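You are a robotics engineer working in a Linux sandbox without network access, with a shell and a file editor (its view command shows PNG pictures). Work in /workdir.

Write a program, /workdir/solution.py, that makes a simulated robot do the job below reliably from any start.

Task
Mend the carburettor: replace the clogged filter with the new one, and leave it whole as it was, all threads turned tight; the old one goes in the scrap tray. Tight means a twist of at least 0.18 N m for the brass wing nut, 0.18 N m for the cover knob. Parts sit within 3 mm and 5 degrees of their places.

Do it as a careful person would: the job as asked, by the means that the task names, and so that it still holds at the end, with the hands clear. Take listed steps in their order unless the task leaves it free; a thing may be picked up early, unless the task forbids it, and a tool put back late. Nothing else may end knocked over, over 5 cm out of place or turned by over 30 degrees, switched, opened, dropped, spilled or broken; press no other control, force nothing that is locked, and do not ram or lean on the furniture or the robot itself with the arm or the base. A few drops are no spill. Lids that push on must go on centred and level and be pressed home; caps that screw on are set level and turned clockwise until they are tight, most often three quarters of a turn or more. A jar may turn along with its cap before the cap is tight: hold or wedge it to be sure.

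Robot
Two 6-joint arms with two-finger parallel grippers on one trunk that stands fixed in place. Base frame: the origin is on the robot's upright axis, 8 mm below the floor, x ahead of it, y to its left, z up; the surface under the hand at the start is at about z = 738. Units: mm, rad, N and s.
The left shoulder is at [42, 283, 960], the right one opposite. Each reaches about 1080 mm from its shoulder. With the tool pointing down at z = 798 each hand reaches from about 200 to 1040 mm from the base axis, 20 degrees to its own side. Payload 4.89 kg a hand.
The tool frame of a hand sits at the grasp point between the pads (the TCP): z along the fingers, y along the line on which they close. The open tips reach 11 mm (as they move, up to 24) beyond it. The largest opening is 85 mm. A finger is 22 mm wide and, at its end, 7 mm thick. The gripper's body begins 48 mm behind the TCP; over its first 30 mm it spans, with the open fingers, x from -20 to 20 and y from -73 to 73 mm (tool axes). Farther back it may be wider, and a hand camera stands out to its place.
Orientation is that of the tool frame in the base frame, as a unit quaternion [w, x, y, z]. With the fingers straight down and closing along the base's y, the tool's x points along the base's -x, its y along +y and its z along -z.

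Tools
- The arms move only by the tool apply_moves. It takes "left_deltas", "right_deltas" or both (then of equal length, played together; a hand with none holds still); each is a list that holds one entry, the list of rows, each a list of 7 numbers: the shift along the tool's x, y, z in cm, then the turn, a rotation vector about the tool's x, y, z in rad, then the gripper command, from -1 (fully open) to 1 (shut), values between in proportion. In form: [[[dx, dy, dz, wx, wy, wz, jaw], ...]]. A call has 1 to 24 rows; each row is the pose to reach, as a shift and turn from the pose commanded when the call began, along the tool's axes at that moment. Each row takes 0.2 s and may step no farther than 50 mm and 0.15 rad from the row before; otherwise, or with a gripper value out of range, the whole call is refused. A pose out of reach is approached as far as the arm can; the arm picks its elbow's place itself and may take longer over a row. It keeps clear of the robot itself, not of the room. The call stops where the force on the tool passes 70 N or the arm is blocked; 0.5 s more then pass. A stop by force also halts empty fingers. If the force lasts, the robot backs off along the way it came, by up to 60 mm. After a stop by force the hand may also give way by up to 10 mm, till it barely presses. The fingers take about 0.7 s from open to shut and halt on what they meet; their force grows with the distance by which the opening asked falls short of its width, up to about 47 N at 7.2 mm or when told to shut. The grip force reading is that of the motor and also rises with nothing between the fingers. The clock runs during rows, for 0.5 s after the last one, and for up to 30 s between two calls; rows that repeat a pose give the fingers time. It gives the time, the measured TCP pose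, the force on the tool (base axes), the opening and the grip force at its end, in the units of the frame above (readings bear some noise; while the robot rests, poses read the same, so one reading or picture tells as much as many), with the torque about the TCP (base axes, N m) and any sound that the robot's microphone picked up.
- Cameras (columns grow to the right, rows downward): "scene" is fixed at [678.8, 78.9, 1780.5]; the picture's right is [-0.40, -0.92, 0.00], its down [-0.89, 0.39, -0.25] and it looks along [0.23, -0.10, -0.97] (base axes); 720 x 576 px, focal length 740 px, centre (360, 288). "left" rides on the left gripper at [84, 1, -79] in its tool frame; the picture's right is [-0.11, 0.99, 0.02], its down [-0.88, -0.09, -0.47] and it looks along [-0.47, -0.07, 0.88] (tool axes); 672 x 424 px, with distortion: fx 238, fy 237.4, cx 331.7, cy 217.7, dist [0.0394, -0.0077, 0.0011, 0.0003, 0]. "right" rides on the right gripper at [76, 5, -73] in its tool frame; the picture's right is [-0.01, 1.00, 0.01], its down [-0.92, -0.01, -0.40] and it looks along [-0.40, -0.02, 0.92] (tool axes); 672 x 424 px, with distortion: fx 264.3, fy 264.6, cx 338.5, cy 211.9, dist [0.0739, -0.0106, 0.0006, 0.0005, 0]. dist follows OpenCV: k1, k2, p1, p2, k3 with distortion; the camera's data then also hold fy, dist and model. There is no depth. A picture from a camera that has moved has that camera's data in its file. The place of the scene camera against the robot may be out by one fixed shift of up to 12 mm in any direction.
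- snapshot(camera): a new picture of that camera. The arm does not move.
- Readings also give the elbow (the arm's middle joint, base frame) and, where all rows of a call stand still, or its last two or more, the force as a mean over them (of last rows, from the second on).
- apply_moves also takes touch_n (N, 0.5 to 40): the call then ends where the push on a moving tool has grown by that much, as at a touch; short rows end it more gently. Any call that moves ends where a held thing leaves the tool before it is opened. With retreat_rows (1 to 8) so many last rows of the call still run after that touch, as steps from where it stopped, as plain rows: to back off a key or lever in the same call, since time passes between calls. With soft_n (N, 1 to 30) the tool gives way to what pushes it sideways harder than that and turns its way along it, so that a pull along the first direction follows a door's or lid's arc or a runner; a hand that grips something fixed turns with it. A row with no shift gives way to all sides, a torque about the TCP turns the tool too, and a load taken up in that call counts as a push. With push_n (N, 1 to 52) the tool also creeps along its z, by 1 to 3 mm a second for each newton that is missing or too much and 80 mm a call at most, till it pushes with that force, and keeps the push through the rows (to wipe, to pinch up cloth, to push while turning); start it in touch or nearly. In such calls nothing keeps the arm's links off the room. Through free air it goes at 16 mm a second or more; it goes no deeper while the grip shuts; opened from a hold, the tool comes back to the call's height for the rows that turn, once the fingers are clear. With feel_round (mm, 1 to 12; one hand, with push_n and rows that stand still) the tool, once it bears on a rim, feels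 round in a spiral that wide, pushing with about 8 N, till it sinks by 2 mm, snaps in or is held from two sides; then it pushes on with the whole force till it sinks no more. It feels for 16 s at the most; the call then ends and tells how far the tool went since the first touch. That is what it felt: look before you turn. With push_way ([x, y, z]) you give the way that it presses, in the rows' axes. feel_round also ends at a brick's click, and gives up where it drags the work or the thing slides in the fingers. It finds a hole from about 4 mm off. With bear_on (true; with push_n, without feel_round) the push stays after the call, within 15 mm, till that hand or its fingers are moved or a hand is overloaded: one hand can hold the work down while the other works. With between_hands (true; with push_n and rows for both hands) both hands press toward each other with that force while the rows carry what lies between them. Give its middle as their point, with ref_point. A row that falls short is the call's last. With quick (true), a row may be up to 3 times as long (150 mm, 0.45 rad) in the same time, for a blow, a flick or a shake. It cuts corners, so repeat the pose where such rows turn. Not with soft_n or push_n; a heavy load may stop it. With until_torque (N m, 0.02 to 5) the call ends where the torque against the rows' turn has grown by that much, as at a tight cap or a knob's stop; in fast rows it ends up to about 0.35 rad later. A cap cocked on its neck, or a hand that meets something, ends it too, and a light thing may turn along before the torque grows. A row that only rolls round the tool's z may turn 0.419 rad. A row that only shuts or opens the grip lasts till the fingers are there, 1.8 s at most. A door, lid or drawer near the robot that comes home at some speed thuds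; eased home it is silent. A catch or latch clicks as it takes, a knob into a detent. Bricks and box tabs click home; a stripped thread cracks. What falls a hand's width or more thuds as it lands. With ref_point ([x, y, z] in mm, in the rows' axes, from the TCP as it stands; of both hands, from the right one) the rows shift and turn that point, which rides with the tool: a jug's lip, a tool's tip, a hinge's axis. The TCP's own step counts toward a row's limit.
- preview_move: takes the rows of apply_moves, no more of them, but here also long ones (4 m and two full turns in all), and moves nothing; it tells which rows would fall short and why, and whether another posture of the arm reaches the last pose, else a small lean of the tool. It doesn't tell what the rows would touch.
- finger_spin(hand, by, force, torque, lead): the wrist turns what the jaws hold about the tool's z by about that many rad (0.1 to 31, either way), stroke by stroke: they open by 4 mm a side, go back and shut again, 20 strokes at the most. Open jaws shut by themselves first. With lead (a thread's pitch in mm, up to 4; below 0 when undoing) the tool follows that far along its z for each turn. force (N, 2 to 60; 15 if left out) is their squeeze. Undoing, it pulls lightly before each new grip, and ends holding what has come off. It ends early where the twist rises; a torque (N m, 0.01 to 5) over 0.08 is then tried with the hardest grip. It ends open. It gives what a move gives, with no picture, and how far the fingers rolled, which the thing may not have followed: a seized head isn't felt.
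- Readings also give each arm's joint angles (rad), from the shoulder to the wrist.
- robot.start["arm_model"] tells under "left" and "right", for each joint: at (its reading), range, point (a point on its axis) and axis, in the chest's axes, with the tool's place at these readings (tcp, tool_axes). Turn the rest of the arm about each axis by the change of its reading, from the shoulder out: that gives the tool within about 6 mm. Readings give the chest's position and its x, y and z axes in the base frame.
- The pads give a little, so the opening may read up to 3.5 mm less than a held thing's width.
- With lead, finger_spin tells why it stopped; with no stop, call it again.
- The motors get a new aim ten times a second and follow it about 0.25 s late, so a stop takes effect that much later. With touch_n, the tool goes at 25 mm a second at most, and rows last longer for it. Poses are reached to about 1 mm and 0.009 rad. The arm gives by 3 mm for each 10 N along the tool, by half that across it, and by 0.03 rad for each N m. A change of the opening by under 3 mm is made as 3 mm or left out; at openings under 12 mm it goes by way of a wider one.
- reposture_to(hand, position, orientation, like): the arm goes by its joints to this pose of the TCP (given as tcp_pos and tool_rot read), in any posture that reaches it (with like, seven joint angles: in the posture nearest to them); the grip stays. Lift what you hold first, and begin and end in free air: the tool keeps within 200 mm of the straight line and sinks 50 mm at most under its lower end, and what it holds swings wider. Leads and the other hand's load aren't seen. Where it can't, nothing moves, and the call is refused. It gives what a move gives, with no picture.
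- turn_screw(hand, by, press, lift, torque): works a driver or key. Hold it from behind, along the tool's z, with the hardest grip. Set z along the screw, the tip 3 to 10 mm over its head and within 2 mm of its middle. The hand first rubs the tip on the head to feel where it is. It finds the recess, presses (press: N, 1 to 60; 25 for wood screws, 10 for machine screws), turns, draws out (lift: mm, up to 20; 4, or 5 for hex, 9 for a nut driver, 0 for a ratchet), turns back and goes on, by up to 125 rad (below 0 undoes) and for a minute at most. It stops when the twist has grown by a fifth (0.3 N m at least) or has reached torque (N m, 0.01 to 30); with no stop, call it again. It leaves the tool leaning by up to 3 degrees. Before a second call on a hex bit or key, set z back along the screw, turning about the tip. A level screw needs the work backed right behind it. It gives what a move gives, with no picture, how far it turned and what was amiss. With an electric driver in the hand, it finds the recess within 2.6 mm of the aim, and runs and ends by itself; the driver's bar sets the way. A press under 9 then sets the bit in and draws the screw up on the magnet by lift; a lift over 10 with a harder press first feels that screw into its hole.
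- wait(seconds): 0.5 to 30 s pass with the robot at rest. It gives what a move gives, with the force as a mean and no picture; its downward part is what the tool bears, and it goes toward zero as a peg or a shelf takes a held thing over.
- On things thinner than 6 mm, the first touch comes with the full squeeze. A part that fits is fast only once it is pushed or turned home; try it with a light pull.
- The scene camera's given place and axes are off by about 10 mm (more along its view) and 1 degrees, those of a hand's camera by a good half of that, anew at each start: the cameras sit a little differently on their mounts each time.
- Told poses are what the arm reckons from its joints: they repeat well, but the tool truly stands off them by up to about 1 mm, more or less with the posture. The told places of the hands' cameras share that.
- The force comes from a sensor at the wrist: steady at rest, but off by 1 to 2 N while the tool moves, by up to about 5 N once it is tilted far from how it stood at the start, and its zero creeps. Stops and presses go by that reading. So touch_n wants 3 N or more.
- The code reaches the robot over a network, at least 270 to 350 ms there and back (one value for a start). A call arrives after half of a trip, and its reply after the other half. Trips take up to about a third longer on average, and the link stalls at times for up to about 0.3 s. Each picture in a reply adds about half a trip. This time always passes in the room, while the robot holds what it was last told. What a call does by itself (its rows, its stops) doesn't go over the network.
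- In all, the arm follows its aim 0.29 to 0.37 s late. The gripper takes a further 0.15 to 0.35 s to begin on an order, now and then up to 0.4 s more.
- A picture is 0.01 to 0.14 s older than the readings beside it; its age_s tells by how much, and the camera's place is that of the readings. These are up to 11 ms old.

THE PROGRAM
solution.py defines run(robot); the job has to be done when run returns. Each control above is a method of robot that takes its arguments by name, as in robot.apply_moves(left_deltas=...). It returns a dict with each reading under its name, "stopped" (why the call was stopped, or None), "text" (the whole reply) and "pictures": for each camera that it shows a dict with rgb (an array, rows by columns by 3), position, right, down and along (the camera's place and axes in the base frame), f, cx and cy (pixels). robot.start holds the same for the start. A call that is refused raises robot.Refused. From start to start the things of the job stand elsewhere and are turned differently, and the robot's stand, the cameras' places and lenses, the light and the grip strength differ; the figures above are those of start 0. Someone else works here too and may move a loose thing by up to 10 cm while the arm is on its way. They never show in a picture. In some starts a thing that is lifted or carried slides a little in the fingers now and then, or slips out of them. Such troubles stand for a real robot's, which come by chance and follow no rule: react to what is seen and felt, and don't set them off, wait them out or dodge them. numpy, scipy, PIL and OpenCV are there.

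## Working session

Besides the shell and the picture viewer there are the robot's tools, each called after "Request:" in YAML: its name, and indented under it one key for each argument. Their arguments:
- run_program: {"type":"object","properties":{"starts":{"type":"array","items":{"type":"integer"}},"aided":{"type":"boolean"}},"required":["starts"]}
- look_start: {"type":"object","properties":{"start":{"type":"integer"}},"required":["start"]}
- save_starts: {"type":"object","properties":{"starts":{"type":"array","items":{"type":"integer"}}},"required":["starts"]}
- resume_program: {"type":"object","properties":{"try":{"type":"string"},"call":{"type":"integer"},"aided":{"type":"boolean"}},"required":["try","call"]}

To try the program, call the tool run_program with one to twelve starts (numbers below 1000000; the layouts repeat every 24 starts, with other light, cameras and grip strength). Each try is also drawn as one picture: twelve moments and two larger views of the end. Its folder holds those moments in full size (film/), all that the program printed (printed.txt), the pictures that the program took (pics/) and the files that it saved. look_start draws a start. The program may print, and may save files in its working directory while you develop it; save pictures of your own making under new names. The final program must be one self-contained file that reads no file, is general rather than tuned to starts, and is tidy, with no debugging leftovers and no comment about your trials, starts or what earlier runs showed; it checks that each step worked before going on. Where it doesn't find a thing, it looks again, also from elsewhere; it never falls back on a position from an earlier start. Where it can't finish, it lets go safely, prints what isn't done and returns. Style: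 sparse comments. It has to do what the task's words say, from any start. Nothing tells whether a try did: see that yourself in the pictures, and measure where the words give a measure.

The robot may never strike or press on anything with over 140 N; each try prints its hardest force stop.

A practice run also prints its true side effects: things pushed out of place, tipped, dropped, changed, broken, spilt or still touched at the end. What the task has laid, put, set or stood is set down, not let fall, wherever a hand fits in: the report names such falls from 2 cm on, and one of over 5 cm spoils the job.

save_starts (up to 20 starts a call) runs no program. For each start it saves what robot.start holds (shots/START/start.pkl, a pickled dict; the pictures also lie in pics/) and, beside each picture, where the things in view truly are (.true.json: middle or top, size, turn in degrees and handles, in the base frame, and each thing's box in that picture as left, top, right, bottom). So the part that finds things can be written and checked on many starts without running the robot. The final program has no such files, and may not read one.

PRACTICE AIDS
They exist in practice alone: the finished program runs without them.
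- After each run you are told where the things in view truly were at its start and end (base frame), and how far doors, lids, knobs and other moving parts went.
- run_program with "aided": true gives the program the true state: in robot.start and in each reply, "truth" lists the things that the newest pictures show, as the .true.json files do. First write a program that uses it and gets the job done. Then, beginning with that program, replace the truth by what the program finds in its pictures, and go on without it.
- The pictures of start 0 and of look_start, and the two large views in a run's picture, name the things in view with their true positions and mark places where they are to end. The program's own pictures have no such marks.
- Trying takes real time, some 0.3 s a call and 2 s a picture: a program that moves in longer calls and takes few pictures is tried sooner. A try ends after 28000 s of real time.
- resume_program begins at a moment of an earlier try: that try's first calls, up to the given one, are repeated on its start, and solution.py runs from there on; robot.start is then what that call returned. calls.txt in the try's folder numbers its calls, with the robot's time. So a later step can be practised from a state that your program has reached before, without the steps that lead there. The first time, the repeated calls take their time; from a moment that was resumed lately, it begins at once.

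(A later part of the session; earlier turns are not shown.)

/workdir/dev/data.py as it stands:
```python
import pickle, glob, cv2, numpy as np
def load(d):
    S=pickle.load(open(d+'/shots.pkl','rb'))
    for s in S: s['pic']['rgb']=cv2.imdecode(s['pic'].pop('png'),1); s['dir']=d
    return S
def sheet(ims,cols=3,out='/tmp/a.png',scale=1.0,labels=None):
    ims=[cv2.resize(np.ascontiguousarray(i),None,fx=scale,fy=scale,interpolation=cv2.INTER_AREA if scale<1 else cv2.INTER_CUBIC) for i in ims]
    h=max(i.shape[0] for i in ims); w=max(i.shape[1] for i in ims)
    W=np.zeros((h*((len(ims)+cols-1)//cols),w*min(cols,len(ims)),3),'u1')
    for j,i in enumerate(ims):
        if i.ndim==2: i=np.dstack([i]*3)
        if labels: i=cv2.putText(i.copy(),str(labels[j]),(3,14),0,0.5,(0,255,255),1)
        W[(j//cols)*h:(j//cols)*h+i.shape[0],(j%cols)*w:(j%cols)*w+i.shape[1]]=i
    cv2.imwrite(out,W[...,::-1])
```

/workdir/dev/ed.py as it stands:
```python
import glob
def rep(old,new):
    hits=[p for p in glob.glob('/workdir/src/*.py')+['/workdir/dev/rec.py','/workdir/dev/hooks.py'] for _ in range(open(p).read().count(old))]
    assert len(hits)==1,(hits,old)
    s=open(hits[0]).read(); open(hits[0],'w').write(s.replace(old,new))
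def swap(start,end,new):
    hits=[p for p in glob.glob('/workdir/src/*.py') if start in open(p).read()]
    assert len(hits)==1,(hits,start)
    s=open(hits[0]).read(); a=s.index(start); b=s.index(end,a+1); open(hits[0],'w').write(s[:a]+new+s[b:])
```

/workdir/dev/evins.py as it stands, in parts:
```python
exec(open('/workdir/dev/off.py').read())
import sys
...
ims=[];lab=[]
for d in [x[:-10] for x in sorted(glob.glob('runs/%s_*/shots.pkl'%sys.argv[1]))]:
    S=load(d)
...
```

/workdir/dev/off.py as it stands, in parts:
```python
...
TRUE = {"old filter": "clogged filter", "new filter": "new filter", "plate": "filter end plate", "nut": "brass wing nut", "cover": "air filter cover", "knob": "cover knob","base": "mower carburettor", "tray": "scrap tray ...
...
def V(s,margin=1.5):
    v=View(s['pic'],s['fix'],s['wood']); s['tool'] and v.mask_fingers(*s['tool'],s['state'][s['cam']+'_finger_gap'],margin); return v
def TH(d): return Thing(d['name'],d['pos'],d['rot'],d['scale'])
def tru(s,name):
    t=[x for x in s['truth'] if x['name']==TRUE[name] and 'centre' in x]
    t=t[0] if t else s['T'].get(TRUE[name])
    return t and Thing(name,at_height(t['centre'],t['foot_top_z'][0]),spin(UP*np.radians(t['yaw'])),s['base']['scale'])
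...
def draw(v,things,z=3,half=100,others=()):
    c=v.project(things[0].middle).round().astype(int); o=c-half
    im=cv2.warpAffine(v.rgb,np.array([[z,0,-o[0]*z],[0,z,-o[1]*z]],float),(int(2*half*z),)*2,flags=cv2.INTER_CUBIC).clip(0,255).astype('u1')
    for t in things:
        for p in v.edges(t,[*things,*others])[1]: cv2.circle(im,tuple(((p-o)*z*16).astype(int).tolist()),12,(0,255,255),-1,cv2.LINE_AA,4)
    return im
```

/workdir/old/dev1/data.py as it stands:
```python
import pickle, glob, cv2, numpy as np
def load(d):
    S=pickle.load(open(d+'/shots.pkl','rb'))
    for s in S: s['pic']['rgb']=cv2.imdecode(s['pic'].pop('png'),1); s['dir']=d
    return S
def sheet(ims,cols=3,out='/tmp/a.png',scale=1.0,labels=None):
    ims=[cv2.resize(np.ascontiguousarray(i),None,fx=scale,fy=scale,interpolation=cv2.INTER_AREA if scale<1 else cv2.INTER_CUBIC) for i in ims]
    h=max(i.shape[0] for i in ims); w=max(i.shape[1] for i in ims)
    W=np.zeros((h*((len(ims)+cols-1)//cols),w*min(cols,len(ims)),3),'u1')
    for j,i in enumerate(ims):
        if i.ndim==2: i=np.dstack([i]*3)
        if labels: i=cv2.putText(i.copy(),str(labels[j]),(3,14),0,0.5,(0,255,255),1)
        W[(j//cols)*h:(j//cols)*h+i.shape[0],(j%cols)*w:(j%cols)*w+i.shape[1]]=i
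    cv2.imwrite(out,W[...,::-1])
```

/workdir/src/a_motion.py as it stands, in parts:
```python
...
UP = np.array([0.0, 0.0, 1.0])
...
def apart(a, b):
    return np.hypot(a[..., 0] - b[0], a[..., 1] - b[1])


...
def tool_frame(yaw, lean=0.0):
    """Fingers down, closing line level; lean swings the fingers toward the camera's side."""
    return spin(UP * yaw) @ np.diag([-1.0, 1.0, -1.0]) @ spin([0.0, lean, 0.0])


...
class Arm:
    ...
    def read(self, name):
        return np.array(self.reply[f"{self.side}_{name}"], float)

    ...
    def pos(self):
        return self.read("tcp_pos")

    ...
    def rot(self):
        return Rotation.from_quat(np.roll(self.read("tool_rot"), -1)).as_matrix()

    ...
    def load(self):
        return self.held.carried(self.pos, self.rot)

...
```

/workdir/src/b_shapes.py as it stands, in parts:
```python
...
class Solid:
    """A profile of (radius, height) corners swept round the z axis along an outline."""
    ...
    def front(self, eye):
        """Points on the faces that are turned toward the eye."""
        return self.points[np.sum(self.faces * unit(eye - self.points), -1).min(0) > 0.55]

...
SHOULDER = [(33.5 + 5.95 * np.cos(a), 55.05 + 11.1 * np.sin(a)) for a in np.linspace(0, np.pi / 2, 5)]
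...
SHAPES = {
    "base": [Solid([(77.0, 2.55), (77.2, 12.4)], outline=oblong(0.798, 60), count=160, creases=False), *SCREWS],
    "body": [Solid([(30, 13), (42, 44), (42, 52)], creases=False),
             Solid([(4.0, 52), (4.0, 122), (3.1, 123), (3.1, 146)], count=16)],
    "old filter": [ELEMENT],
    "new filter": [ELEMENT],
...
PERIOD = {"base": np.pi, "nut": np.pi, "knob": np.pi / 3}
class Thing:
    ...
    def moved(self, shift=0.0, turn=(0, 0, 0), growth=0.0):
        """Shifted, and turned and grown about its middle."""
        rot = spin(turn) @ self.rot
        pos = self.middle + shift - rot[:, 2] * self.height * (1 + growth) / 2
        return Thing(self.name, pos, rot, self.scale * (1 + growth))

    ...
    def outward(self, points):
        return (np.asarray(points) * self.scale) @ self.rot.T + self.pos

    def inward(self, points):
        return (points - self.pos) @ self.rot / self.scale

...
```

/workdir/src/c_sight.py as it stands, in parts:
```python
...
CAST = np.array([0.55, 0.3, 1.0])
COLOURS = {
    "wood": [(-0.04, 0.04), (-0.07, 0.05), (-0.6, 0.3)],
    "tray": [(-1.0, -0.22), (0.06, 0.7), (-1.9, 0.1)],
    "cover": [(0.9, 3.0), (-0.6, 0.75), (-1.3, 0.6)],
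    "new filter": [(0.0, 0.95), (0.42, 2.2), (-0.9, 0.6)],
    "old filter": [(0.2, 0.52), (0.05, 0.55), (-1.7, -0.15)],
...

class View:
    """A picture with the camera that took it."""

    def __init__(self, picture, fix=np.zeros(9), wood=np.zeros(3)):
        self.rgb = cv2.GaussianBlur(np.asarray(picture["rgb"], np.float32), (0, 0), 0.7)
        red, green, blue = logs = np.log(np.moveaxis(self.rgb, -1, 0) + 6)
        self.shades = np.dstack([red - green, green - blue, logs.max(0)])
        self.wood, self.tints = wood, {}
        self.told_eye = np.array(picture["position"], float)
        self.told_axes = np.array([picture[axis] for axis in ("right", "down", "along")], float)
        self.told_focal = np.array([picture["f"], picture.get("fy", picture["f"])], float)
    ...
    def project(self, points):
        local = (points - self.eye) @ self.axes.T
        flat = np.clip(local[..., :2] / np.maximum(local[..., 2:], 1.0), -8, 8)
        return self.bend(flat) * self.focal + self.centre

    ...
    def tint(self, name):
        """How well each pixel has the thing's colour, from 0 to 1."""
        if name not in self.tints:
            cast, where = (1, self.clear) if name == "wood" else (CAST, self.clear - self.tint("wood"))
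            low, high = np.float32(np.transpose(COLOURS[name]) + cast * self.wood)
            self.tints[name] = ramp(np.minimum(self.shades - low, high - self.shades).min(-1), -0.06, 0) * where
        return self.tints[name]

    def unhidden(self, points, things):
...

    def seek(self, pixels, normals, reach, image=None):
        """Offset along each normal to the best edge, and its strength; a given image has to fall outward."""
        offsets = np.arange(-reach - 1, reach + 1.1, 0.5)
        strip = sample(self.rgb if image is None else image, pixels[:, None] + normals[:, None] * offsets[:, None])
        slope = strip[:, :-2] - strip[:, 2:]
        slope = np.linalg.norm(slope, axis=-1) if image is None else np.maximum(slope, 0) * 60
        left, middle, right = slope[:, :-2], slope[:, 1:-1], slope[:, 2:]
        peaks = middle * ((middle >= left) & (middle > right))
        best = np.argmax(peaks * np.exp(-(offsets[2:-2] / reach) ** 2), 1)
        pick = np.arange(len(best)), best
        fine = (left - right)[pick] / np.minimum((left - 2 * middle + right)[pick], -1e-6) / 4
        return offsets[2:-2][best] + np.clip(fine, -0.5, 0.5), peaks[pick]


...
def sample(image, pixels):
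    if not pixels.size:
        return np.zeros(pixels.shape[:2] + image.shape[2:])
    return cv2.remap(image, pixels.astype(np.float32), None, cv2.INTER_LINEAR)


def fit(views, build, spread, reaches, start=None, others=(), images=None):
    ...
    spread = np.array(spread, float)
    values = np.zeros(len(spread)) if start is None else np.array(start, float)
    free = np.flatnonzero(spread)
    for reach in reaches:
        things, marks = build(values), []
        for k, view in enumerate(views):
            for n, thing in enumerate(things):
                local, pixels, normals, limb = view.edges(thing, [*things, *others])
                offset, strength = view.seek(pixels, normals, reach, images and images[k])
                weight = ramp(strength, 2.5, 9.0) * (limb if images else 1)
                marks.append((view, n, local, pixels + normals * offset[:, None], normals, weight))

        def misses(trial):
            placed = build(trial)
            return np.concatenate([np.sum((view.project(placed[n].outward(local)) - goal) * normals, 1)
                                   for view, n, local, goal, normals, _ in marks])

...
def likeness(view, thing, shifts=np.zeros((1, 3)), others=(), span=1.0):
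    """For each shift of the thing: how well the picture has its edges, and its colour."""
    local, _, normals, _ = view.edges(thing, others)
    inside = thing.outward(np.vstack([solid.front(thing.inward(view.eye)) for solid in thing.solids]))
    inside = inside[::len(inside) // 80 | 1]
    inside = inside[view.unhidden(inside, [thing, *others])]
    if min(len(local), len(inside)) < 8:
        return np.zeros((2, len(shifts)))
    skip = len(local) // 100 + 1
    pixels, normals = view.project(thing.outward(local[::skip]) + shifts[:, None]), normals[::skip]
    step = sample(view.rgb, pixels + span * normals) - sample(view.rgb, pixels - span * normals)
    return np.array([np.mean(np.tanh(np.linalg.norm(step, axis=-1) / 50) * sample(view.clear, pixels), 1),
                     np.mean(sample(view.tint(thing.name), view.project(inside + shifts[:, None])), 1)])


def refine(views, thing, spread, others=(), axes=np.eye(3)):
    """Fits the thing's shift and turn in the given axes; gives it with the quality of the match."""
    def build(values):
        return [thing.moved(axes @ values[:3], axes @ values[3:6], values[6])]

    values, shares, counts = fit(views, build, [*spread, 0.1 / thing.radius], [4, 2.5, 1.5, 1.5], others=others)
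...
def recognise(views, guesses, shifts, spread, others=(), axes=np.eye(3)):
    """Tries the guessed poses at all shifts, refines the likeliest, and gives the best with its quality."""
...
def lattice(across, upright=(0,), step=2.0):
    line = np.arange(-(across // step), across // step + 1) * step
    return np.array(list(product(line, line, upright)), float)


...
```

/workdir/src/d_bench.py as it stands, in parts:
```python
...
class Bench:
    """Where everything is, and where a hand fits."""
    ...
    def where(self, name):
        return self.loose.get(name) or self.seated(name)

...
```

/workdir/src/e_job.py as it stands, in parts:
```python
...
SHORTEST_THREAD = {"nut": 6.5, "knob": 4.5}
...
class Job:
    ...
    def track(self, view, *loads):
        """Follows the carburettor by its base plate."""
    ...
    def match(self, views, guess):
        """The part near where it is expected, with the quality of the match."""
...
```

View /tmp/a.png

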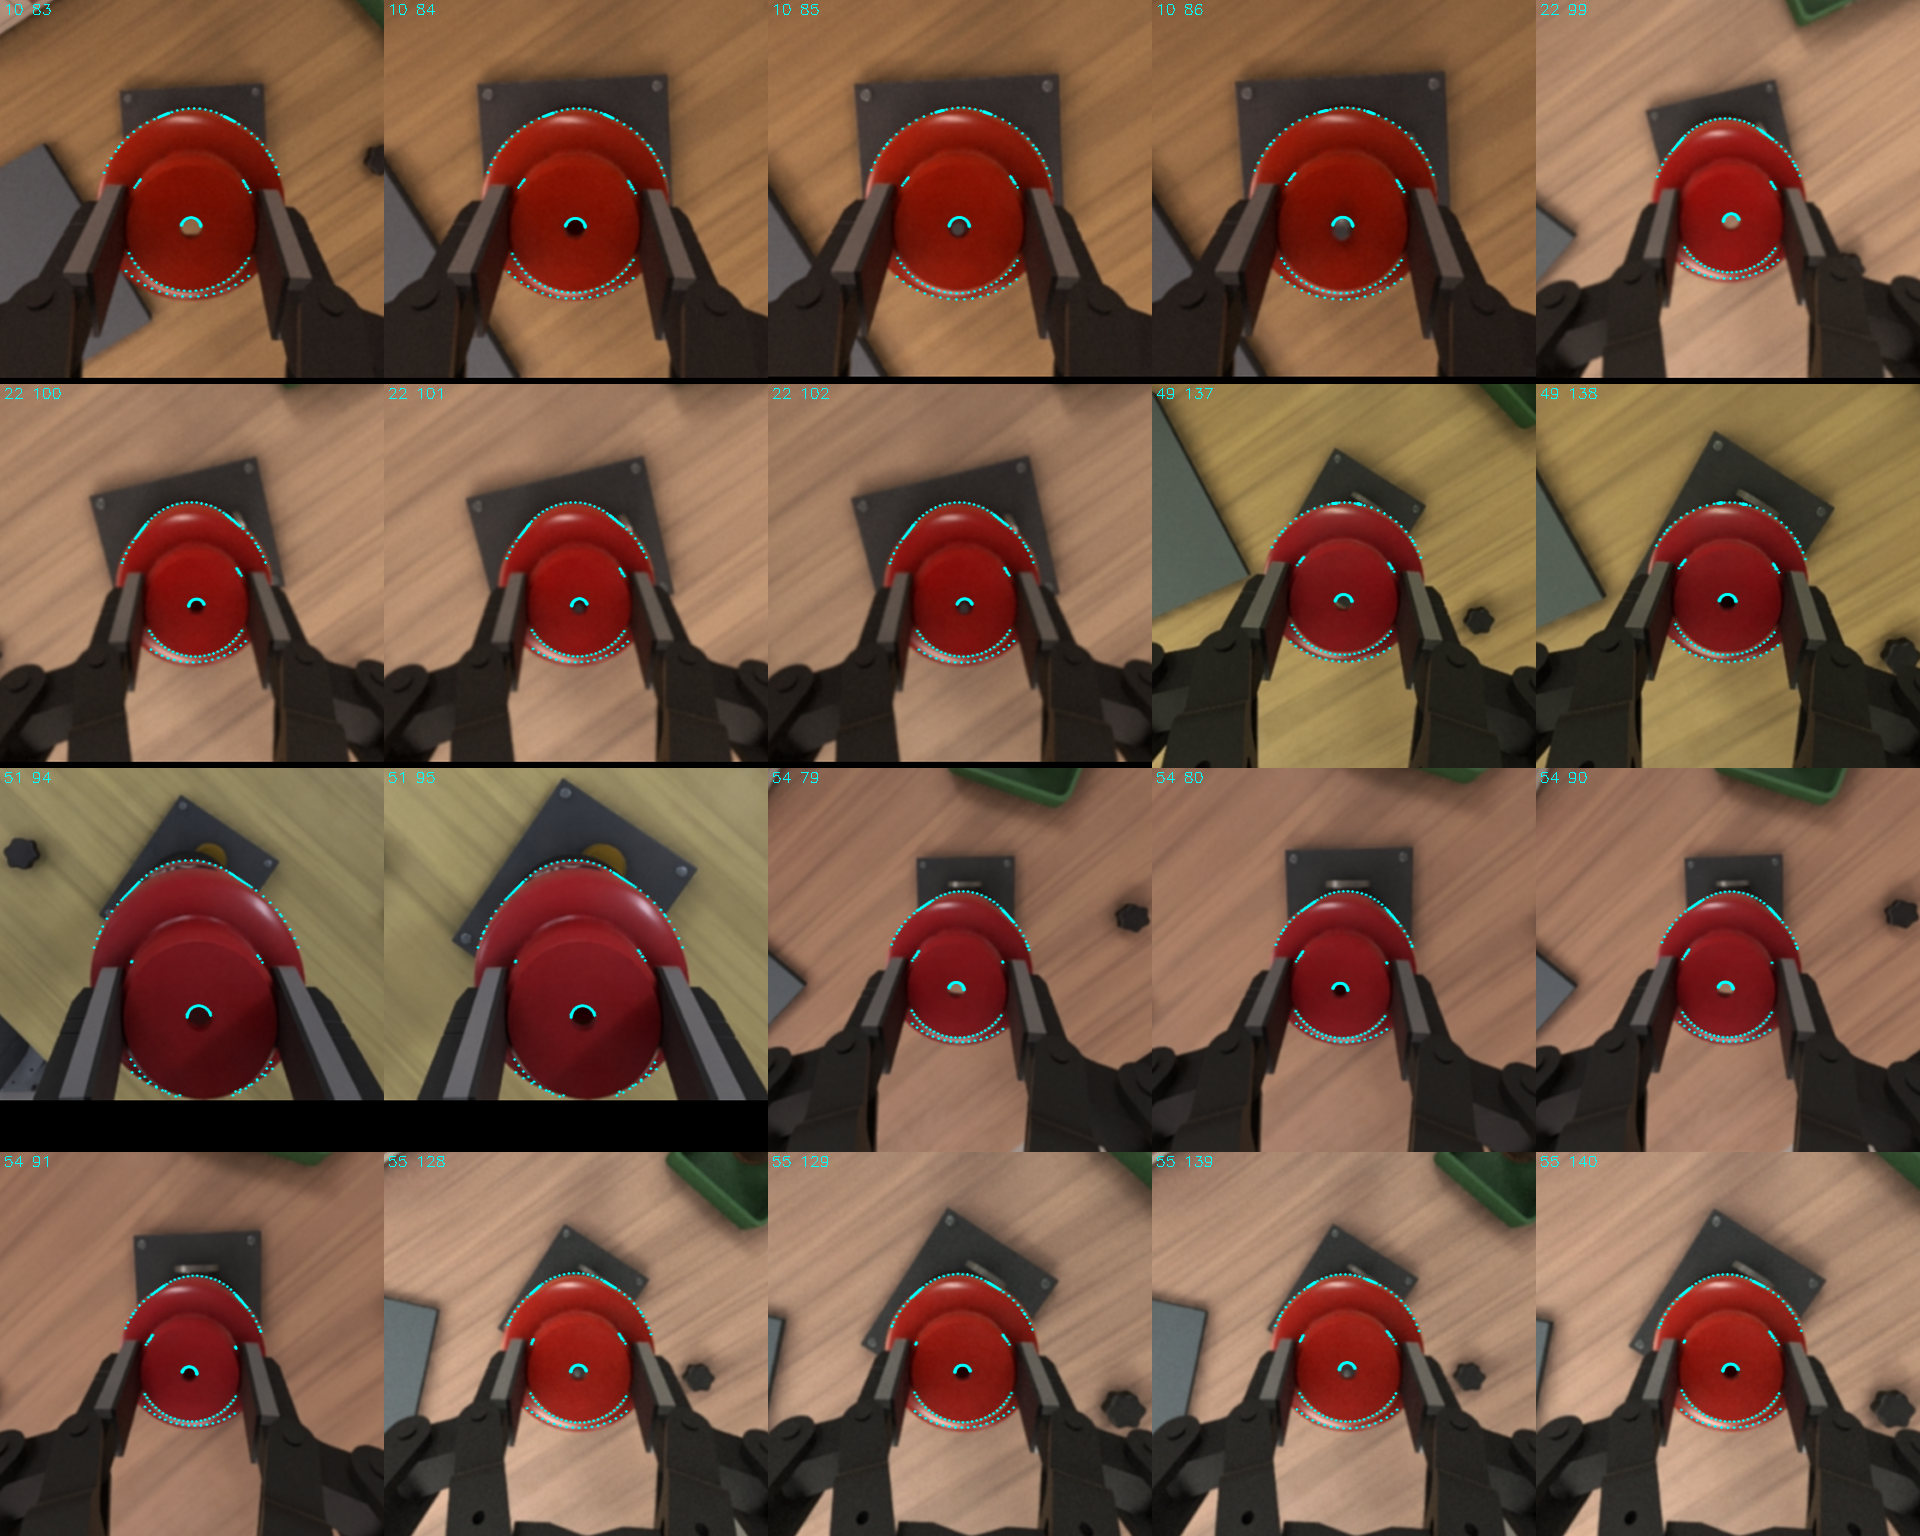

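```bash
cd /workdir && ls runs | tail -32 | tr '\n' ' '; cat > dev/ev.py <<'E'
exec(open('/workdir/dev/off.py').read())
import sys,collections
def cases(pat,names=None):
    for d in [x[:-10] for x in sorted(glob.glob('runs/%s_*/shots.pkl'%pat))]:
        S=load(d)
        for k,s in enumerate(S):
            if not s.get('stack') or not s.get('truth'): continue
            top=s['stack'][-1]
            if top.startswith('inspect'): kind,name='held',s['held']['name']
            elif top.startswith('locate'):
                name=top[top.index(' ')+1:-1]; kind='mounted' if name in s['mounted'] else 'loose'
            else: continue
            if names and name not in names: continue
            tt=[x for x in s['truth'] if x['name']==TRUE[name] and 'tilt' in x]
            if not tt or tt[0]['tilt']>3: continue
            s['id']='%s:%d'%(d.split('/')[1].replace('_start','/'),k)
            yield s,kind,name,tru(s,name)
class FakeCam:
    def __init__(s,v): s.v=v
    def look(s,*a): return s.v
def mkjob(s):
    j=Job.__new__(Job); b=j.bench=Bench(); b.base=TH(s['base']); b.mounted=dict(s['mounted']); b.loose={k:TH(t) for k,t in s['loose'].items()}; j.threads={}; j.attempt=0
    return j
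def one(s,kind,name,t,v,rng):
    j=mkjob(s); b=j.bench
    if kind=='held':
        h=TH(s['held']); h=h.moved(UP*(t.pos[2]-h.pos[2]+rng.uniform(-0.7,3)))
        yaw=np.arctan2(-s['tool'][1][0,1],s['tool'][1][1,1])
        return recognise([v],[h],lattice(0,np.arange(-12,2)),[1,0.3,3,0.01,0.03,0.2],[b.body],tool_frame(yaw))
    g=b.where(name)
    if apart(g.pos,t.pos)>14: return None,0
    if name not in SHORTEST_THREAD and kind=='mounted': b.mounted[name]=0
    if kind=='mounted': j.track(v)
    return j.match([v],b.where(name))
def evaluate(C,verbose=0):
    R=collections.defaultdict(list); rng=np.random.default_rng(0); out=[]
    for s,kind,name,t in C:
        v=V(s); f,q=one(s,kind,name,t,v,rng)
        if f is None: continue
        yaw=np.arctan2(-s['tool'][1][0,1],s['tool'][1][1,1]); e=(f.middle-t.middle)@(tool_frame(yaw)*[1,1,-1])
        R[name,kind].append([*e,f.tilt,q]); out.append((s,kind,name,t,f,q,e))
    for k in sorted(R):
        a=np.array(R[k]); print('%-11s %-8s n%3d'%(*k,len(a)),'mean',a[:,:3].mean(0).round(1),'sd',a[:,:3].std(0).round(2),'max',np.abs(a[:,:3]).max(0).round(1),'tilt %.3f'%a[:,3].max(),'q',np.percentile(a[:,4],[0,5,50]).round(2))
    return out
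def show(out,key,n=12,z=1.4,half=130):
    o=sorted(out,key=key)[:n]
    sheet([draw(V(s),[f],z=z,half=half,others=[mkjob(s).bench.body]) for s,kind,name,t,f,q,e in o],4,labels=['%s q%.2f %s'%(s['id'],q,e.round(1)) for s,kind,name,t,f,q,e in o])
E
cat > /tmp/e1.py <<'E'
exec(open('/workdir/dev/ev.py').read())
C=list(cases('02[2-6]')); print(len(C))
out=evaluate(C)
show(out,lambda o:o[5],16)
E
time python /tmp/e1.py
```

```text
020_start5 021_start0 021_start10 021_start1006 021_start1011 021_start1022 021_start12 021_start17 021_start18 021_start2 021_start20 021_start21 021_start9 022_start9 023_start9 024_start0 024_start10 024_start22 024_start9 025_start10 026_start10 026_start22 026_start49 026_start51 026_start52 026_start54 026_start55 026_start56 026_start61 026_start62 026_start63 026_start67 985
cover       held     n 38 mean [-0.3  0.2 -1.9] sd [0.36 0.52 1.88] max [1.1 1.3 5. ] tilt 0.035 q [0.34 0.68 0.8 ]
cover       loose    n 53 mean [-0.4 -0.  -0.2] sd [0.47 0.58 1.03] max [1.4 1.7 2.4] tilt 0.031 q [0.3  0.72 0.83]
cover       mounted  n 55 mean [-0.2  0.3 -0.1] sd [0.42 0.57 0.83] max [1.  1.7 1.9] tilt 0.010 q [0.74 0.77 0.86]
knob        held     n 14 mean [ 0.  -0.2 -0.2] sd [0.39 0.57 0.81] max [0.8 1.3 2.1] tilt 0.025 q [0.76 0.79 0.94]
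knob        loose    n 41 mean [0.2 0.  0.2] sd [0.48 0.47 0.71] max [1.3 1.2 2. ] tilt 0.011 q [0.76 0.85 0.96]
knob        mounted  n220 mean [ 0.1  0.  -0.5] sd [0.54 0.5  0.68] max [1.7 1.4 2.2] tilt 0.000 q [0.64 0.68 0.9 ]
new filter  held     n 35 mean [0.3 0.2 0.4] sd [0.39 0.55 0.8 ] max [1.3 1.5 1.8] tilt 0.026 q [0.01 0.21 0.64]
new filter  loose    n 43 mean [-0.2  0.1 -0.3] sd [0.47 0.51 0.69] max [1.3 1.3 2.5] tilt 0.044 q [0.28 0.44 0.71]
new filter  mounted  n 14 mean [ 0.1  0.2 -0.1] sd [0.44 0.5  0.71] max [0.9 1.2 1.7] tilt 0.011 q [0.61 0.62 0.71]
nut         held     n 14 mean [ 0.1 -0.2 -0.1] sd [0.66 0.32 1.46] max [1.7 0.6 4.3] tilt 0.023 q [0.37 0.43 0.66]
nut         loose    n 43 mean [-0.2  0.1  0. ] sd [0.57 0.55 0.81] max [1.6 1.3 2.3] tilt 0.018 q [0.6  0.63 0.79]
nut         mounted  n232 mean [ 0.  -0.1 -0. ] sd [0.49 0.45 0.65] max [1.4 1.7 2. ] tilt 0.000 q [0.56 0.64 0.75]
old filter  loose    n 24 mean [-0.4  0.1  0.2] sd [0.59 0.4  0.71] max [1.7 0.7 2.4] tilt 0.040 q [0.6  0.71 0.79]
old filter  mounted  n 31 mean [ 0.3 -0.1  0. ] sd [0.6  0.55 0.62] max [1.7 1.  1.5] tilt 0.035 q [0.3  0.55 0.67]
plate       held     n 18 mean [-0.1 -0.1  0.2] sd [0.48 0.42 0.85] max [0.9 1.  1.8] tilt 0.084 q [0.63 0.65 0.83]
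plate       loose    n 61 mean [-0.5 -0.2  0.1] sd [2.04 0.43 1.3 ] max [14.7  1.2  5.5] tilt 3.137 q [0.36 0.55 0.7 ]
plate       mounted  n 45 mean [-0.  -0.2 -0. ] sd [0.34 0.6  0.6 ] max [0.8 1.4 1.2] tilt 0.000 q [0.45 0.49 0.62]
real	2m32.594s
user	2m29.945s
sys	0m4.241s
```

View /tmp/a.png

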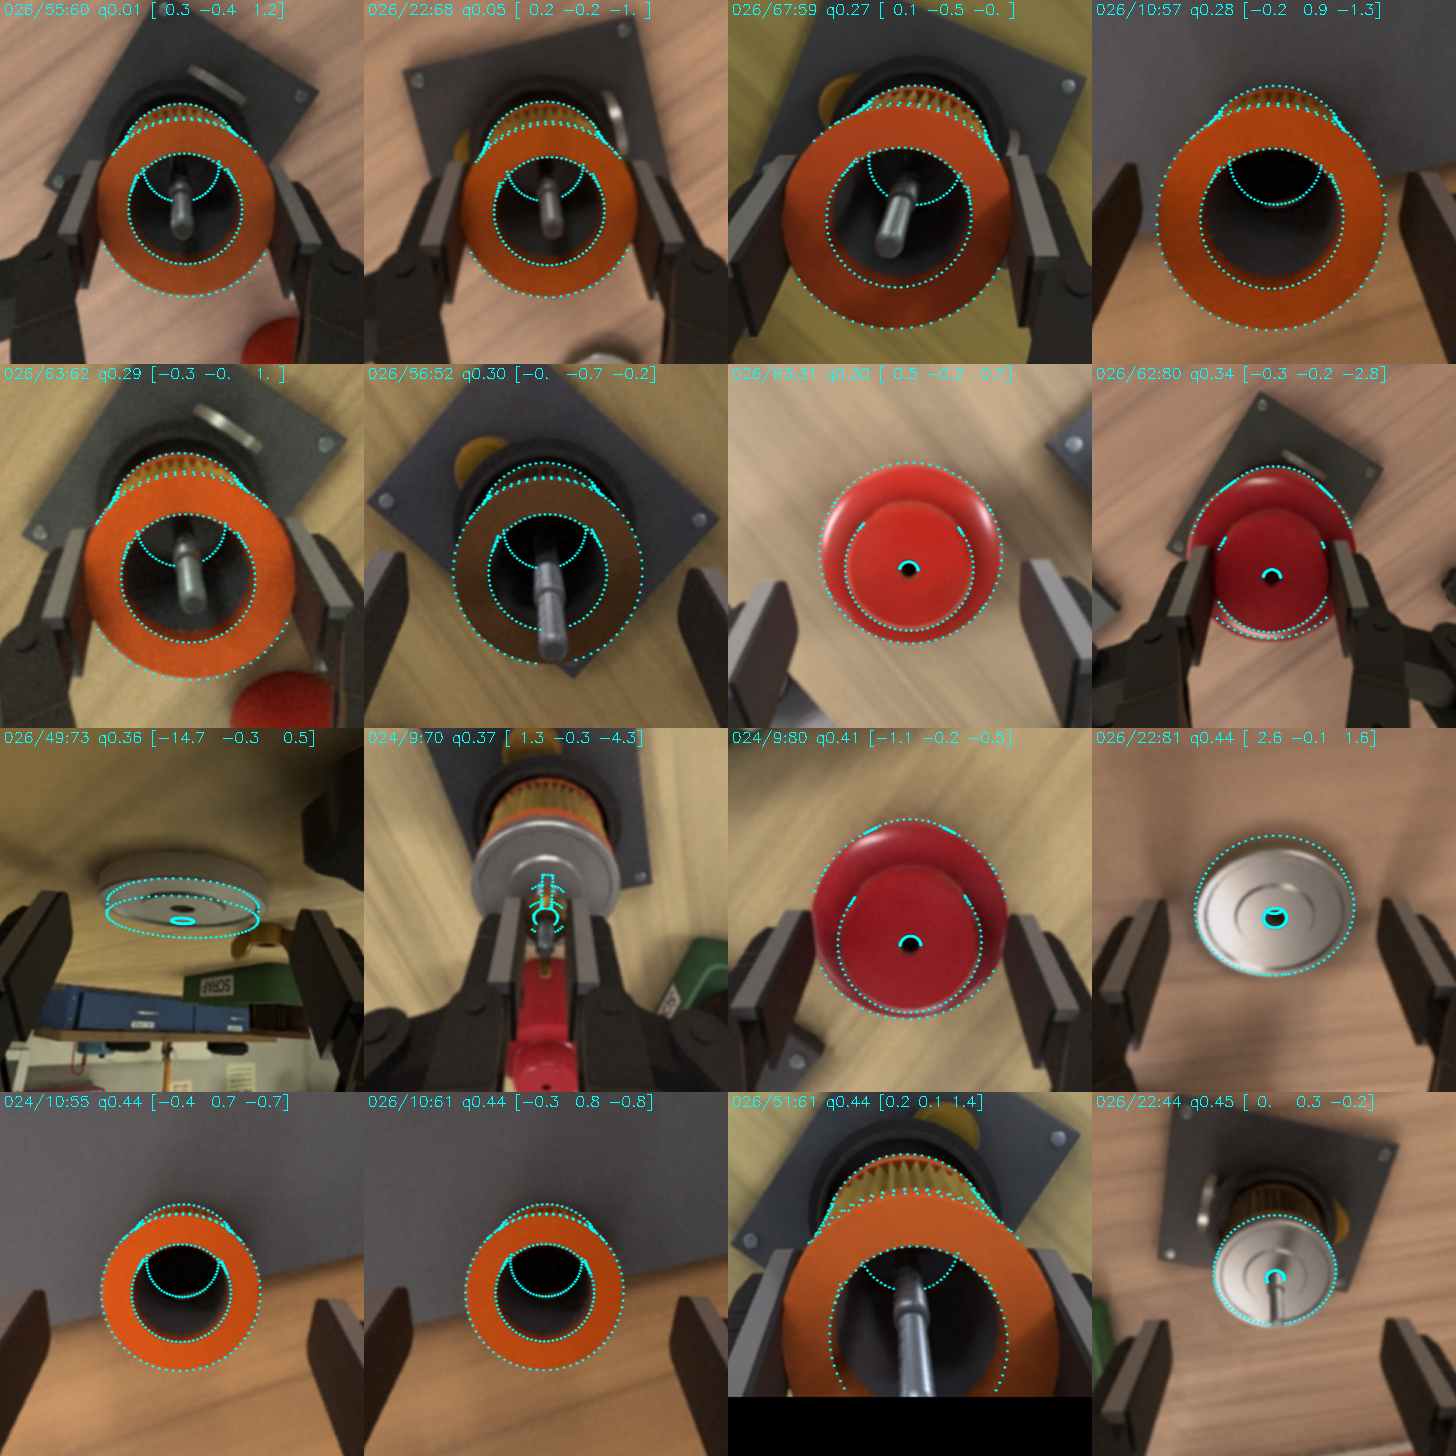

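```bash
cd /workdir && cat > /tmp/e2.py <<'E'
exec(open('/workdir/dev/ev.py').read())
R=collections.defaultdict(list)
for s,kind,name,t in cases('02[2-6]'):
    v=V(s); j=mkjob(s)
    inside=t.outward(np.vstack([solid.front(t.inward(v.eye)) for solid in t.solids])); inside=inside[::len(inside)//80|1]
    inside=inside[v.unhidden(inside,[t,j.bench.body])]
    if len(inside)<8: R[name].append((s['id'],kind,len(inside),-1,np.zeros(3),v.wood)); continue
    p=v.project(inside[None]); top=inside[:,2]>t.top[2]-3
    sh=np.median(sample(v.shades,p)[0][top if top.sum()>5 else slice(None)],0)-CAST*v.wood
    R[name].append((s['id'],kind,len(inside),sample(v.tint(name),p).mean(),sh,v.wood))
pickle.dump(dict(R),open('/tmp/colstat.pkl','wb'))
for n,L in R.items():
    a=np.array([x[4] for x in L if x[3]>=0]); print(n,COLOURS[n]); print(np.percentile(a,[0,2,50,98,100],axis=0).T)
    for x in sorted(L,key=lambda x:x[3])[:6]: print('   ',*x[:3],'%.2f'%x[3],x[4],x[5])
E
python /tmp/e2.py
```

```text
knob [(-0.2, 0.05), (-0.2, 0.06), (-1.9, -0.3)]
[[-0.12 -0.11 -0.04  0.01  0.02]
 [-0.16 -0.16 -0.04  0.07  0.09]
 [-1.63 -1.57 -0.96 -0.56 -0.53]]
    026/61:86 loose 2 -1.00 [0. 0. 0.] [0.22 0.22 5.22]
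    026/62:29 loose 80 0.49 [-0.04  0.09 -0.91] [0.23 0.19 5.1 ]
    026/62:101 mounted 78 0.53 [-0.03  0.09 -0.75] [0.23 0.19 5.1 ]
    026/62:102 mounted 78 0.53 [-0.03  0.09 -0.8 ] [0.23 0.19 5.1 ]
    026/62:100 mounted 80 0.59 [-0.03  0.08 -0.79] [0.23 0.19 5.1 ]
    026/62:103 mounted 76 0.64 [-0.03  0.08 -1.52] [0.23 0.19 5.1 ]
cover [(0.9, 3.0), (-0.6, 0.75), (-1.3, 0.6)]
[[ 0.82  1.22  1.38  1.56  1.58]
 [-0.47 -0.46 -0.15  0.68  0.7 ]
 [-0.39 -0.36 -0.14  0.13  0.2 ]]
    026/49:134 loose 45 0.72 [ 0.82 -0.07 -0.15] [0.16 0.47 5.12]
    024/10:31 mounted 76 0.74 [ 1.41  0.67 -0.13] [0.31 0.39 5.01]
    026/10:84 held 66 0.76 [ 1.43  0.67 -0.17] [0.31 0.39 5.01]
    024/10:76 loose 77 0.78 [ 1.39  0.68 -0.07] [0.31 0.39 5.01]
    026/10:31 mounted 75 0.79 [ 1.42  0.67 -0.15] [0.31 0.39 5.01]
    026/10:82 loose 76 0.79 [ 1.44  0.66 -0.17] [0.31 0.39 5.01]
nut [(0.0, 0.36), (0.38, 1.7), (-1.1, 0.6)]
[[-0.05  0.05  0.19  0.25  0.32]
 [ 0.14  0.43  0.68  1.05  1.27]
 [-1.07 -0.94 -0.55  0.    0.47]]
    026/54:35 mounted 58 0.35 [-0.03  0.14 -0.23] [0.28 0.2  5.12]
    026/56:34 mounted 80 0.39 [ 0.14  0.3  -0.34] [0.22 0.36 5.05]
    024/9:33 mounted 80 0.49 [ 0.18  0.33 -0.09] [0.12 0.28 5.13]
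    026/54:75 mounted 36 0.51 [-0.05  0.31  0.03] [0.28 0.2  5.12]
    026/54:36 mounted 47 0.52 [ 0.01  0.29 -0.19] [0.28 0.2  5.12]
    026/54:37 mounted 36 0.56 [ 0.06  0.48 -0.11] [0.28 0.2  5.12]
plate [(-0.2, 0.04), (-0.2, 0.05), (-0.5, 0.8)]
[[-0.14 -0.13 -0.06 -0.03 -0.02]
 [-0.15 -0.14 -0.06  0.07  0.12]
 [-0.75 -0.38  0.03  0.38  0.43]]
    026/22:70 loose 3 -1.00 [0. 0. 0.] [0.24 0.23 5.15]
    026/49:73 loose 47 0.20 [-0.04  0.12 -0.75] [0.16 0.47 5.12]
    026/62:44 loose 85 0.66 [-0.07  0.07 -0.08] [0.23 0.19 5.1 ]
    026/62:61 loose 85 0.66 [-0.08  0.07 -0.09] [0.23 0.19 5.1 ]
    026/62:62 loose 81 0.68 [-0.08  0.06  0.01] [0.23 0.19 5.1 ]
    026/62:42 mounted 77 0.79 [-0.08  0.06  0.06] [0.23 0.19 5.1 ]
old filter [(0.2, 0.52), (0.05, 0.55), (-1.7, -0.15)]
[[ 0.25  0.25  0.3   0.41  0.42]
 [ 0.21  0.22  0.28  0.44  0.44]
 [-0.99 -0.92 -0.71 -0.44 -0.38]]
    026/51:51 mounted 43 0.91 [ 0.3   0.21 -0.5 ] [0.08 0.3  4.96]
    026/54:50 mounted 66 0.92 [ 0.29  0.44 -0.85] [0.22 0.26 5.17]
    026/54:52 loose 72 0.93 [ 0.28  0.43 -0.57] [0.22 0.26 5.17]
    026/61:53 mounted 66 0.94 [ 0.34  0.28 -0.77] [0.18 0.19 5.12]
    026/54:49 mounted 68 0.96 [ 0.28  0.44 -0.76] [0.22 0.26 5.17]
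    024/10:50 loose 72 0.96 [ 0.27  0.25 -0.56] [0.18 0.25 5.06]
new filter [(0.0, 0.95), (0.42, 2.2), (-0.9, 0.6)]
[[ 0.59  0.59  0.69  0.83  0.83]
 [ 0.4   0.42  0.73  1.12  1.15]
 [-0.28 -0.25  0.    0.35  0.41]]
    026/49:62 held 61 0.60 [ 0.77  0.4  -0.23] [0.16 0.47 5.12]
    026/51:60 held 47 0.64 [0.68 0.68 0.16] [0.08 0.3  4.96]
    026/51:59 loose 53 0.72 [0.68 0.69 0.16] [0.08 0.3  4.96]
    026/51:61 held 36 0.72 [0.68 0.67 0.26] [0.08 0.3  4.96]
    026/49:61 held 60 0.74 [ 0.77  0.42 -0.21] [0.16 0.47 5.12]
    026/49:60 loose 72 0.80 [ 0.78  0.42 -0.19] [0.16 0.47 5.12]
```

```bash
cd /workdir && cat > /tmp/e3.py <<'E'
exec(open('/workdir/dev/ev.py').read())
_fit,_lk=fit,likeness
def fit(*a,**k):
    r=_fit(*a,**k); print('   fit',r[0].round(3),r[1],r[2]); return r
def likeness(*a,**k):
    r=_lk(*a,**k)
    if r.shape[1]==1: print('   like',r.T)
    return r
for c in cases('026',['new filter','cover','old filter']):
    if c[0]['id'] in('026/55:60','026/22:68','026/10:57','026/63:31','026/56:52'):
        print(c[0]['id']); print(one(*c,V(c[0]),np.random.default_rng(0))[1])
E
python /tmp/e3.py
```

```text
026/10:57
   fit [-0.01 -0.32 -0.53 -0.   -0.01  0.02 -0.  ] [[0.28]] [[271]]
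   like [[0.59 1.  ]]
0.2767527675276753
026/22:68
   fit [-0.11 -0.14  0.69 -0.    0.01  0.07 -0.  ] [[0.52]] [[242]]
   like [[0.64 1.  ]]
0.5172202370383523
026/55:60
   fit [ 0.24  0.14 -0.64  0.    0.01  0.05  0.  ] [[0.03]] [[235]]
   like [[0.7  0.99]]
0.03404255319148936
026/56:52
   fit [-0.34 -0.12  0.    0.    0.    0.   -0.  ] [[0.91]] [[187]]
   like [[0.56 0.91]]
   fit [ 0.1   0.2   0.09  0.   -0.   -0.1   0.  ] [[0.3]] [[257]]
   like [[0.52 1.  ]]
0.29548140351410507
026/63:31
   fit [-0.34  0.13 -0.52  0.   -0.    0.22 -0.  ] [[0.3]] [[213]]
   like [[0.73 0.93]]
0.29577464788732394
```

```bash
cd /workdir && python - <<'E'
exec(open('dev/ed.py').read())
rep('''    def build(values):
        return [thing.moved(axes @ values[:3], axes @ values[3:6], values[6])]
''','''    idle = thing.rot[:, 2] * (thing.name not in PERIOD)

    def build(values):
        turn = axes @ values[3:6]
        return [thing.moved(axes @ values[:3], turn - idle * (idle @ turn), values[6])]
''')
rep('''    def seek(self, pixels, normals, reach, image=None):''','''    def seek(self, name, pixels, normals, reach, image=None):''')
rep('''        slope = np.linalg.norm(slope, axis=-1) if image is None else np.maximum(slope, 0) * 60
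''','''        if image is None:
            slope = np.linalg.norm(slope - GLOSS.get(name, 0) * slope.mean(-1, keepdims=True), axis=-1)
        else:
            slope = np.maximum(slope, 0) * 60
''')
rep("view.seek(pixels,","view.seek(thing.name, pixels,")
rep('''

class View:''','''
GLOSS = {"cover": 0.8}  # how far steps in plain brightness are discounted as highlights


class View:''')
E
sed -i 's/^}\n\nGLOSS/}\nGLOSS/' src/c_sight.py; sed -n 18,26p src/c_sight.py
cat > /tmp/e1.py <<'E'
exec(open('/workdir/dev/ev.py').read())
C=list(cases('02[2-6]',sys.argv[1].split(','))); C=[c for k,c in enumerate(C) if c[2] not in('nut','knob') or c[1]!='mounted' or k%4==0]
for g in eval(sys.argv[2]):
    print('gloss',g); GLOSS={n:g for n in sys.argv[1].split(',')}
    out=evaluate(C)
E
export OMP_NUM_THREADS=1; python /tmp/e1.py cover 0,0.6,0.8,1 > /tmp/o1 & python /tmp/e1.py "new filter,old filter,plate,nut" 0,0.5 > /tmp/o2; wait; cat /tmp/o1 /tmp/o2
```

```text
    "plate": [(-0.2, 0.04), (-0.2, 0.05), (-0.5, 0.8)],
    "knob": [(-0.2, 0.05), (-0.2, 0.06), (-1.9, -0.3)],
    "base": [(-0.25, 0.05), (-0.3, 0.06), (-1.9, -0.2)],
}

GLOSS = {"cover": 0.8}  # how far steps in plain brightness are discounted as highlights


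class View:
gloss 0
cover       held     n 38 mean [-0.3  0.2 -1.9] sd [0.35 0.52 1.91] max [1.2 1.4 4.9] tilt 0.034 q [0.7  0.71 0.83]
cover       loose    n 53 mean [-0.5 -0.  -0.2] sd [0.47 0.59 1.04] max [1.4 1.6 2.5] tilt 0.031 q [0.71 0.73 0.84]
cover       mounted  n 55 mean [-0.2  0.3 -0.1] sd [0.41 0.57 0.83] max [1.  1.7 1.9] tilt 0.010 q [0.75 0.76 0.87]
gloss 0.6
cover       held     n 38 mean [-0.3  0.2 -1.7] sd [0.31 0.51 1.68] max [0.9 1.3 4.8] tilt 0.032 q [0.69 0.69 0.83]
cover       loose    n 53 mean [-0.4  0.  -0.3] sd [0.39 0.51 0.98] max [1.4 1.3 2.5] tilt 0.014 q [0.73 0.76 0.84]
cover       mounted  n 55 mean [-0.2  0.2 -0.1] sd [0.4  0.56 0.81] max [0.9 1.7 1.9] tilt 0.008 q [0.75 0.78 0.87]
gloss 0.8
cover       held     n 38 mean [-0.3  0.2 -1.2] sd [0.32 0.51 1.54] max [0.9 1.3 4.5] tilt 0.028 q [0.68 0.7  0.81]
cover       loose    n 53 mean [-0.5  0.  -0.4] sd [0.39 0.49 0.97] max [1.4 1.2 2.5] tilt 0.013 q [0.68 0.71 0.77]
cover       mounted  n 55 mean [-0.1  0.2 -0.1] sd [0.4  0.56 0.82] max [0.9 1.7 1.9] tilt 0.007 q [0.7  0.72 0.78]
gloss 1
cover       held     n 38 mean [-0.2  0.2 -0.4] sd [0.32 0.5  1.16] max [0.8 1.3 4.1] tilt 0.023 q [0.7  0.7  0.79]
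cover       loose    n 53 mean [-0.5  0.  -0.4] sd [0.38 0.48 0.95] max [1.4 1.2 2.4] tilt 0.014 q [0.65 0.68 0.73]
cover       mounted  n 55 mean [-0.1  0.2 -0.1] sd [0.4  0.55 0.82] max [0.9 1.6 2. ] tilt 0.009 q [0.67 0.67 0.74]
gloss 0
new filter  held     n 35 mean [0.3 0.2 0.4] sd [0.38 0.54 0.8 ] max [1.3 1.5 1.9] tilt 0.026 q [0.57 0.6  0.67]
new filter  loose    n 43 mean [-0.1  0.1 -0.3] sd [0.46 0.51 0.68] max [1.4 1.3 2.4] tilt 0.045 q [0.61 0.63 0.71]
new filter  mounted  n 14 mean [ 0.1  0.2 -0.1] sd [0.44 0.49 0.72] max [0.9 1.2 1.7] tilt 0.007 q [0.63 0.64 0.7 ]
nut         held     n 14 mean [ 0.1 -0.1  0.3] sd [0.68 0.32 0.96] max [1.8 0.6 2. ] tilt 0.021 q [0.46 0.48 0.66]
nut         loose    n 43 mean [-0.2  0.1  0. ] sd [0.57 0.55 0.81] max [1.6 1.3 2.3] tilt 0.018 q [0.6  0.63 0.79]
nut         mounted  n 56 mean [-0.  -0.1 -0. ] sd [0.5  0.39 0.59] max [1.4 1.1 1.3] tilt 0.000 q [0.56 0.63 0.76]
old filter  loose    n 24 mean [-0.4  0.1  0.2] sd [0.59 0.4  0.72] max [1.6 0.7 2.4] tilt 0.039 q [0.62 0.68 0.78]
old filter  mounted  n 31 mean [ 0.3 -0.1  0. ] sd [0.6  0.54 0.62] max [1.7 1.1 1.5] tilt 0.036 q [0.53 0.54 0.68]
plate       held     n 18 mean [-0.  -0.2  0.3] sd [0.74 0.41 1.01] max [2.4 1.  2.5] tilt 0.084 q [0.61 0.61 0.84]
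plate       loose    n 61 mean [-0.5 -0.2  0.1] sd [2.01 0.43 1.3 ] max [14.4  1.2  5.5] tilt 3.140 q [0.35 0.56 0.7 ]
plate       mounted  n 45 mean [-0.  -0.2 -0. ] sd [0.34 0.6  0.6 ] max [0.8 1.4 1.2] tilt 0.000 q [0.45 0.48 0.62]
gloss 0.5
new filter  held     n 35 mean [0.3 0.1 0.2] sd [0.39 0.54 0.84] max [1.3 1.5 1.6] tilt 0.026 q [0.56 0.58 0.65]
new filter  loose    n 43 mean [-0.1  0.1 -0.4] sd [0.45 0.51 0.67] max [1.4 1.3 2.5] tilt 0.045 q [0.59 0.6  0.7 ]
new filter  mounted  n 14 mean [ 0.2  0.2 -0.1] sd [0.44 0.5  0.71] max [1.  1.2 1.7] tilt 0.008 q [0.61 0.63 0.7 ]
nut         held     n 14 mean [ 0.1 -0.1  0.2] sd [0.68 0.32 1.  ] max [1.8 0.6 2. ] tilt 0.021 q [0.44 0.45 0.56]
nut         loose    n 43 mean [-0.2  0.1 -0. ] sd [0.58 0.55 0.82] max [1.6 1.3 2.3] tilt 0.017 q [0.46 0.56 0.72]
nut         mounted  n 56 mean [-0.  -0.1 -0. ] sd [0.5  0.39 0.59] max [1.4 1.1 1.3] tilt 0.000 q [0.59 0.63 0.75]
old filter  loose    n 24 mean [-0.2  0.   0.1] sd [0.64 0.38 0.71] max [1.6 0.7 2.2] tilt 0.034 q [0.58 0.66 0.73]
old filter  mounted  n 31 mean [ 0.3 -0.1 -0.1] sd [0.6  0.54 0.63] max [1.7 1.  1.5] tilt 0.036 q [0.48 0.51 0.62]
plate       held     n 18 mean [-0.1 -0.1  0.3] sd [0.52 0.41 0.96] max [1.  1.  1.9] tilt 0.083 q [0.58 0.61 0.83]
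plate       loose    n 61 mean [-0.5 -0.2  0.1] sd [1.9  0.43 1.3 ] max [13.4  1.2  5.5] tilt 3.137 q [0.31 0.53 0.66]
plate       mounted  n 45 mean [-0.  -0.2 -0. ] sd [0.35 0.6  0.65] max [0.8 1.4 1.6] tilt 0.000 q [0.44 0.47 0.6 ]
```

```bash
cd /workdir && python - <<'E'
exec(open('dev/ed.py').read())
rep('''        if image is None:
            slope = np.linalg.norm(slope - GLOSS.get(name, 0) * slope.mean(-1, keepdims=True), axis=-1)
        else:
            slope = np.maximum(slope, 0) * 60
''','''        slope = contrast(name, slope) if image is None else np.maximum(slope, 0) * 60
''')
rep('''
GLOSS = {"cover": 0.8}  # how far steps in plain brightness are discounted as highlights
''','''

def contrast(name, step):
    """Size of a step in colour; on the glossy cover, steps in plain brightness are highlights."""
    return np.linalg.norm(step - (name == "cover") * step.mean(-1, keepdims=True), axis=-1)
''')
rep("np.tanh(np.linalg.norm(step, axis=-1) / 50)","np.tanh(contrast(thing.name, step) / 50)")
E
cat > /tmp/e1.py <<'E'
exec(open('/workdir/dev/ev.py').read())
C=list(cases('02[2-6]',['cover']))
if sys.argv[1]=='1': SHAPES['cover']=[Solid([(39.4, 0), *SHOULDER, (23.9, 66.65), (23.9, 81.1), (21.4, 83.1)], bore=3.4)]
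out=evaluate(C)
if sys.argv[1]=='1': show(out,lambda o:-abs(o[6][2]),8,z=2,half=110)
E
export OMP_NUM_THREADS=1; python /tmp/e1.py 0 > /tmp/o1 & python /tmp/e1.py 1 > /tmp/o2; wait; cat /tmp/o1 /tmp/o2
```

```text
cover       held     n 38 mean [-0.2  0.2 -0.4] sd [0.32 0.5  1.22] max [0.8 1.3 4. ] tilt 0.023 q [0.7  0.72 0.79]
cover       loose    n 53 mean [-0.5  0.  -0.4] sd [0.38 0.48 0.96] max [1.4 1.2 2.4] tilt 0.014 q [0.65 0.68 0.73]
cover       mounted  n 55 mean [-0.1  0.2 -0.1] sd [0.4  0.55 0.82] max [0.9 1.6 2. ] tilt 0.009 q [0.67 0.67 0.74]
cover       held     n 38 mean [-0.2  0.2 -0.2] sd [0.33 0.51 0.85] max [0.8 1.3 2.5] tilt 0.023 q [0.63 0.64 0.71]
cover       loose    n 53 mean [-0.5  0.  -0.4] sd [0.39 0.48 0.97] max [1.4 1.2 2.4] tilt 0.018 q [0.52 0.55 0.61]
cover       mounted  n 55 mean [-0.1  0.2 -0.1] sd [0.4  0.55 0.83] max [0.9 1.6 2. ] tilt 0.009 q [0.61 0.62 0.67]
```

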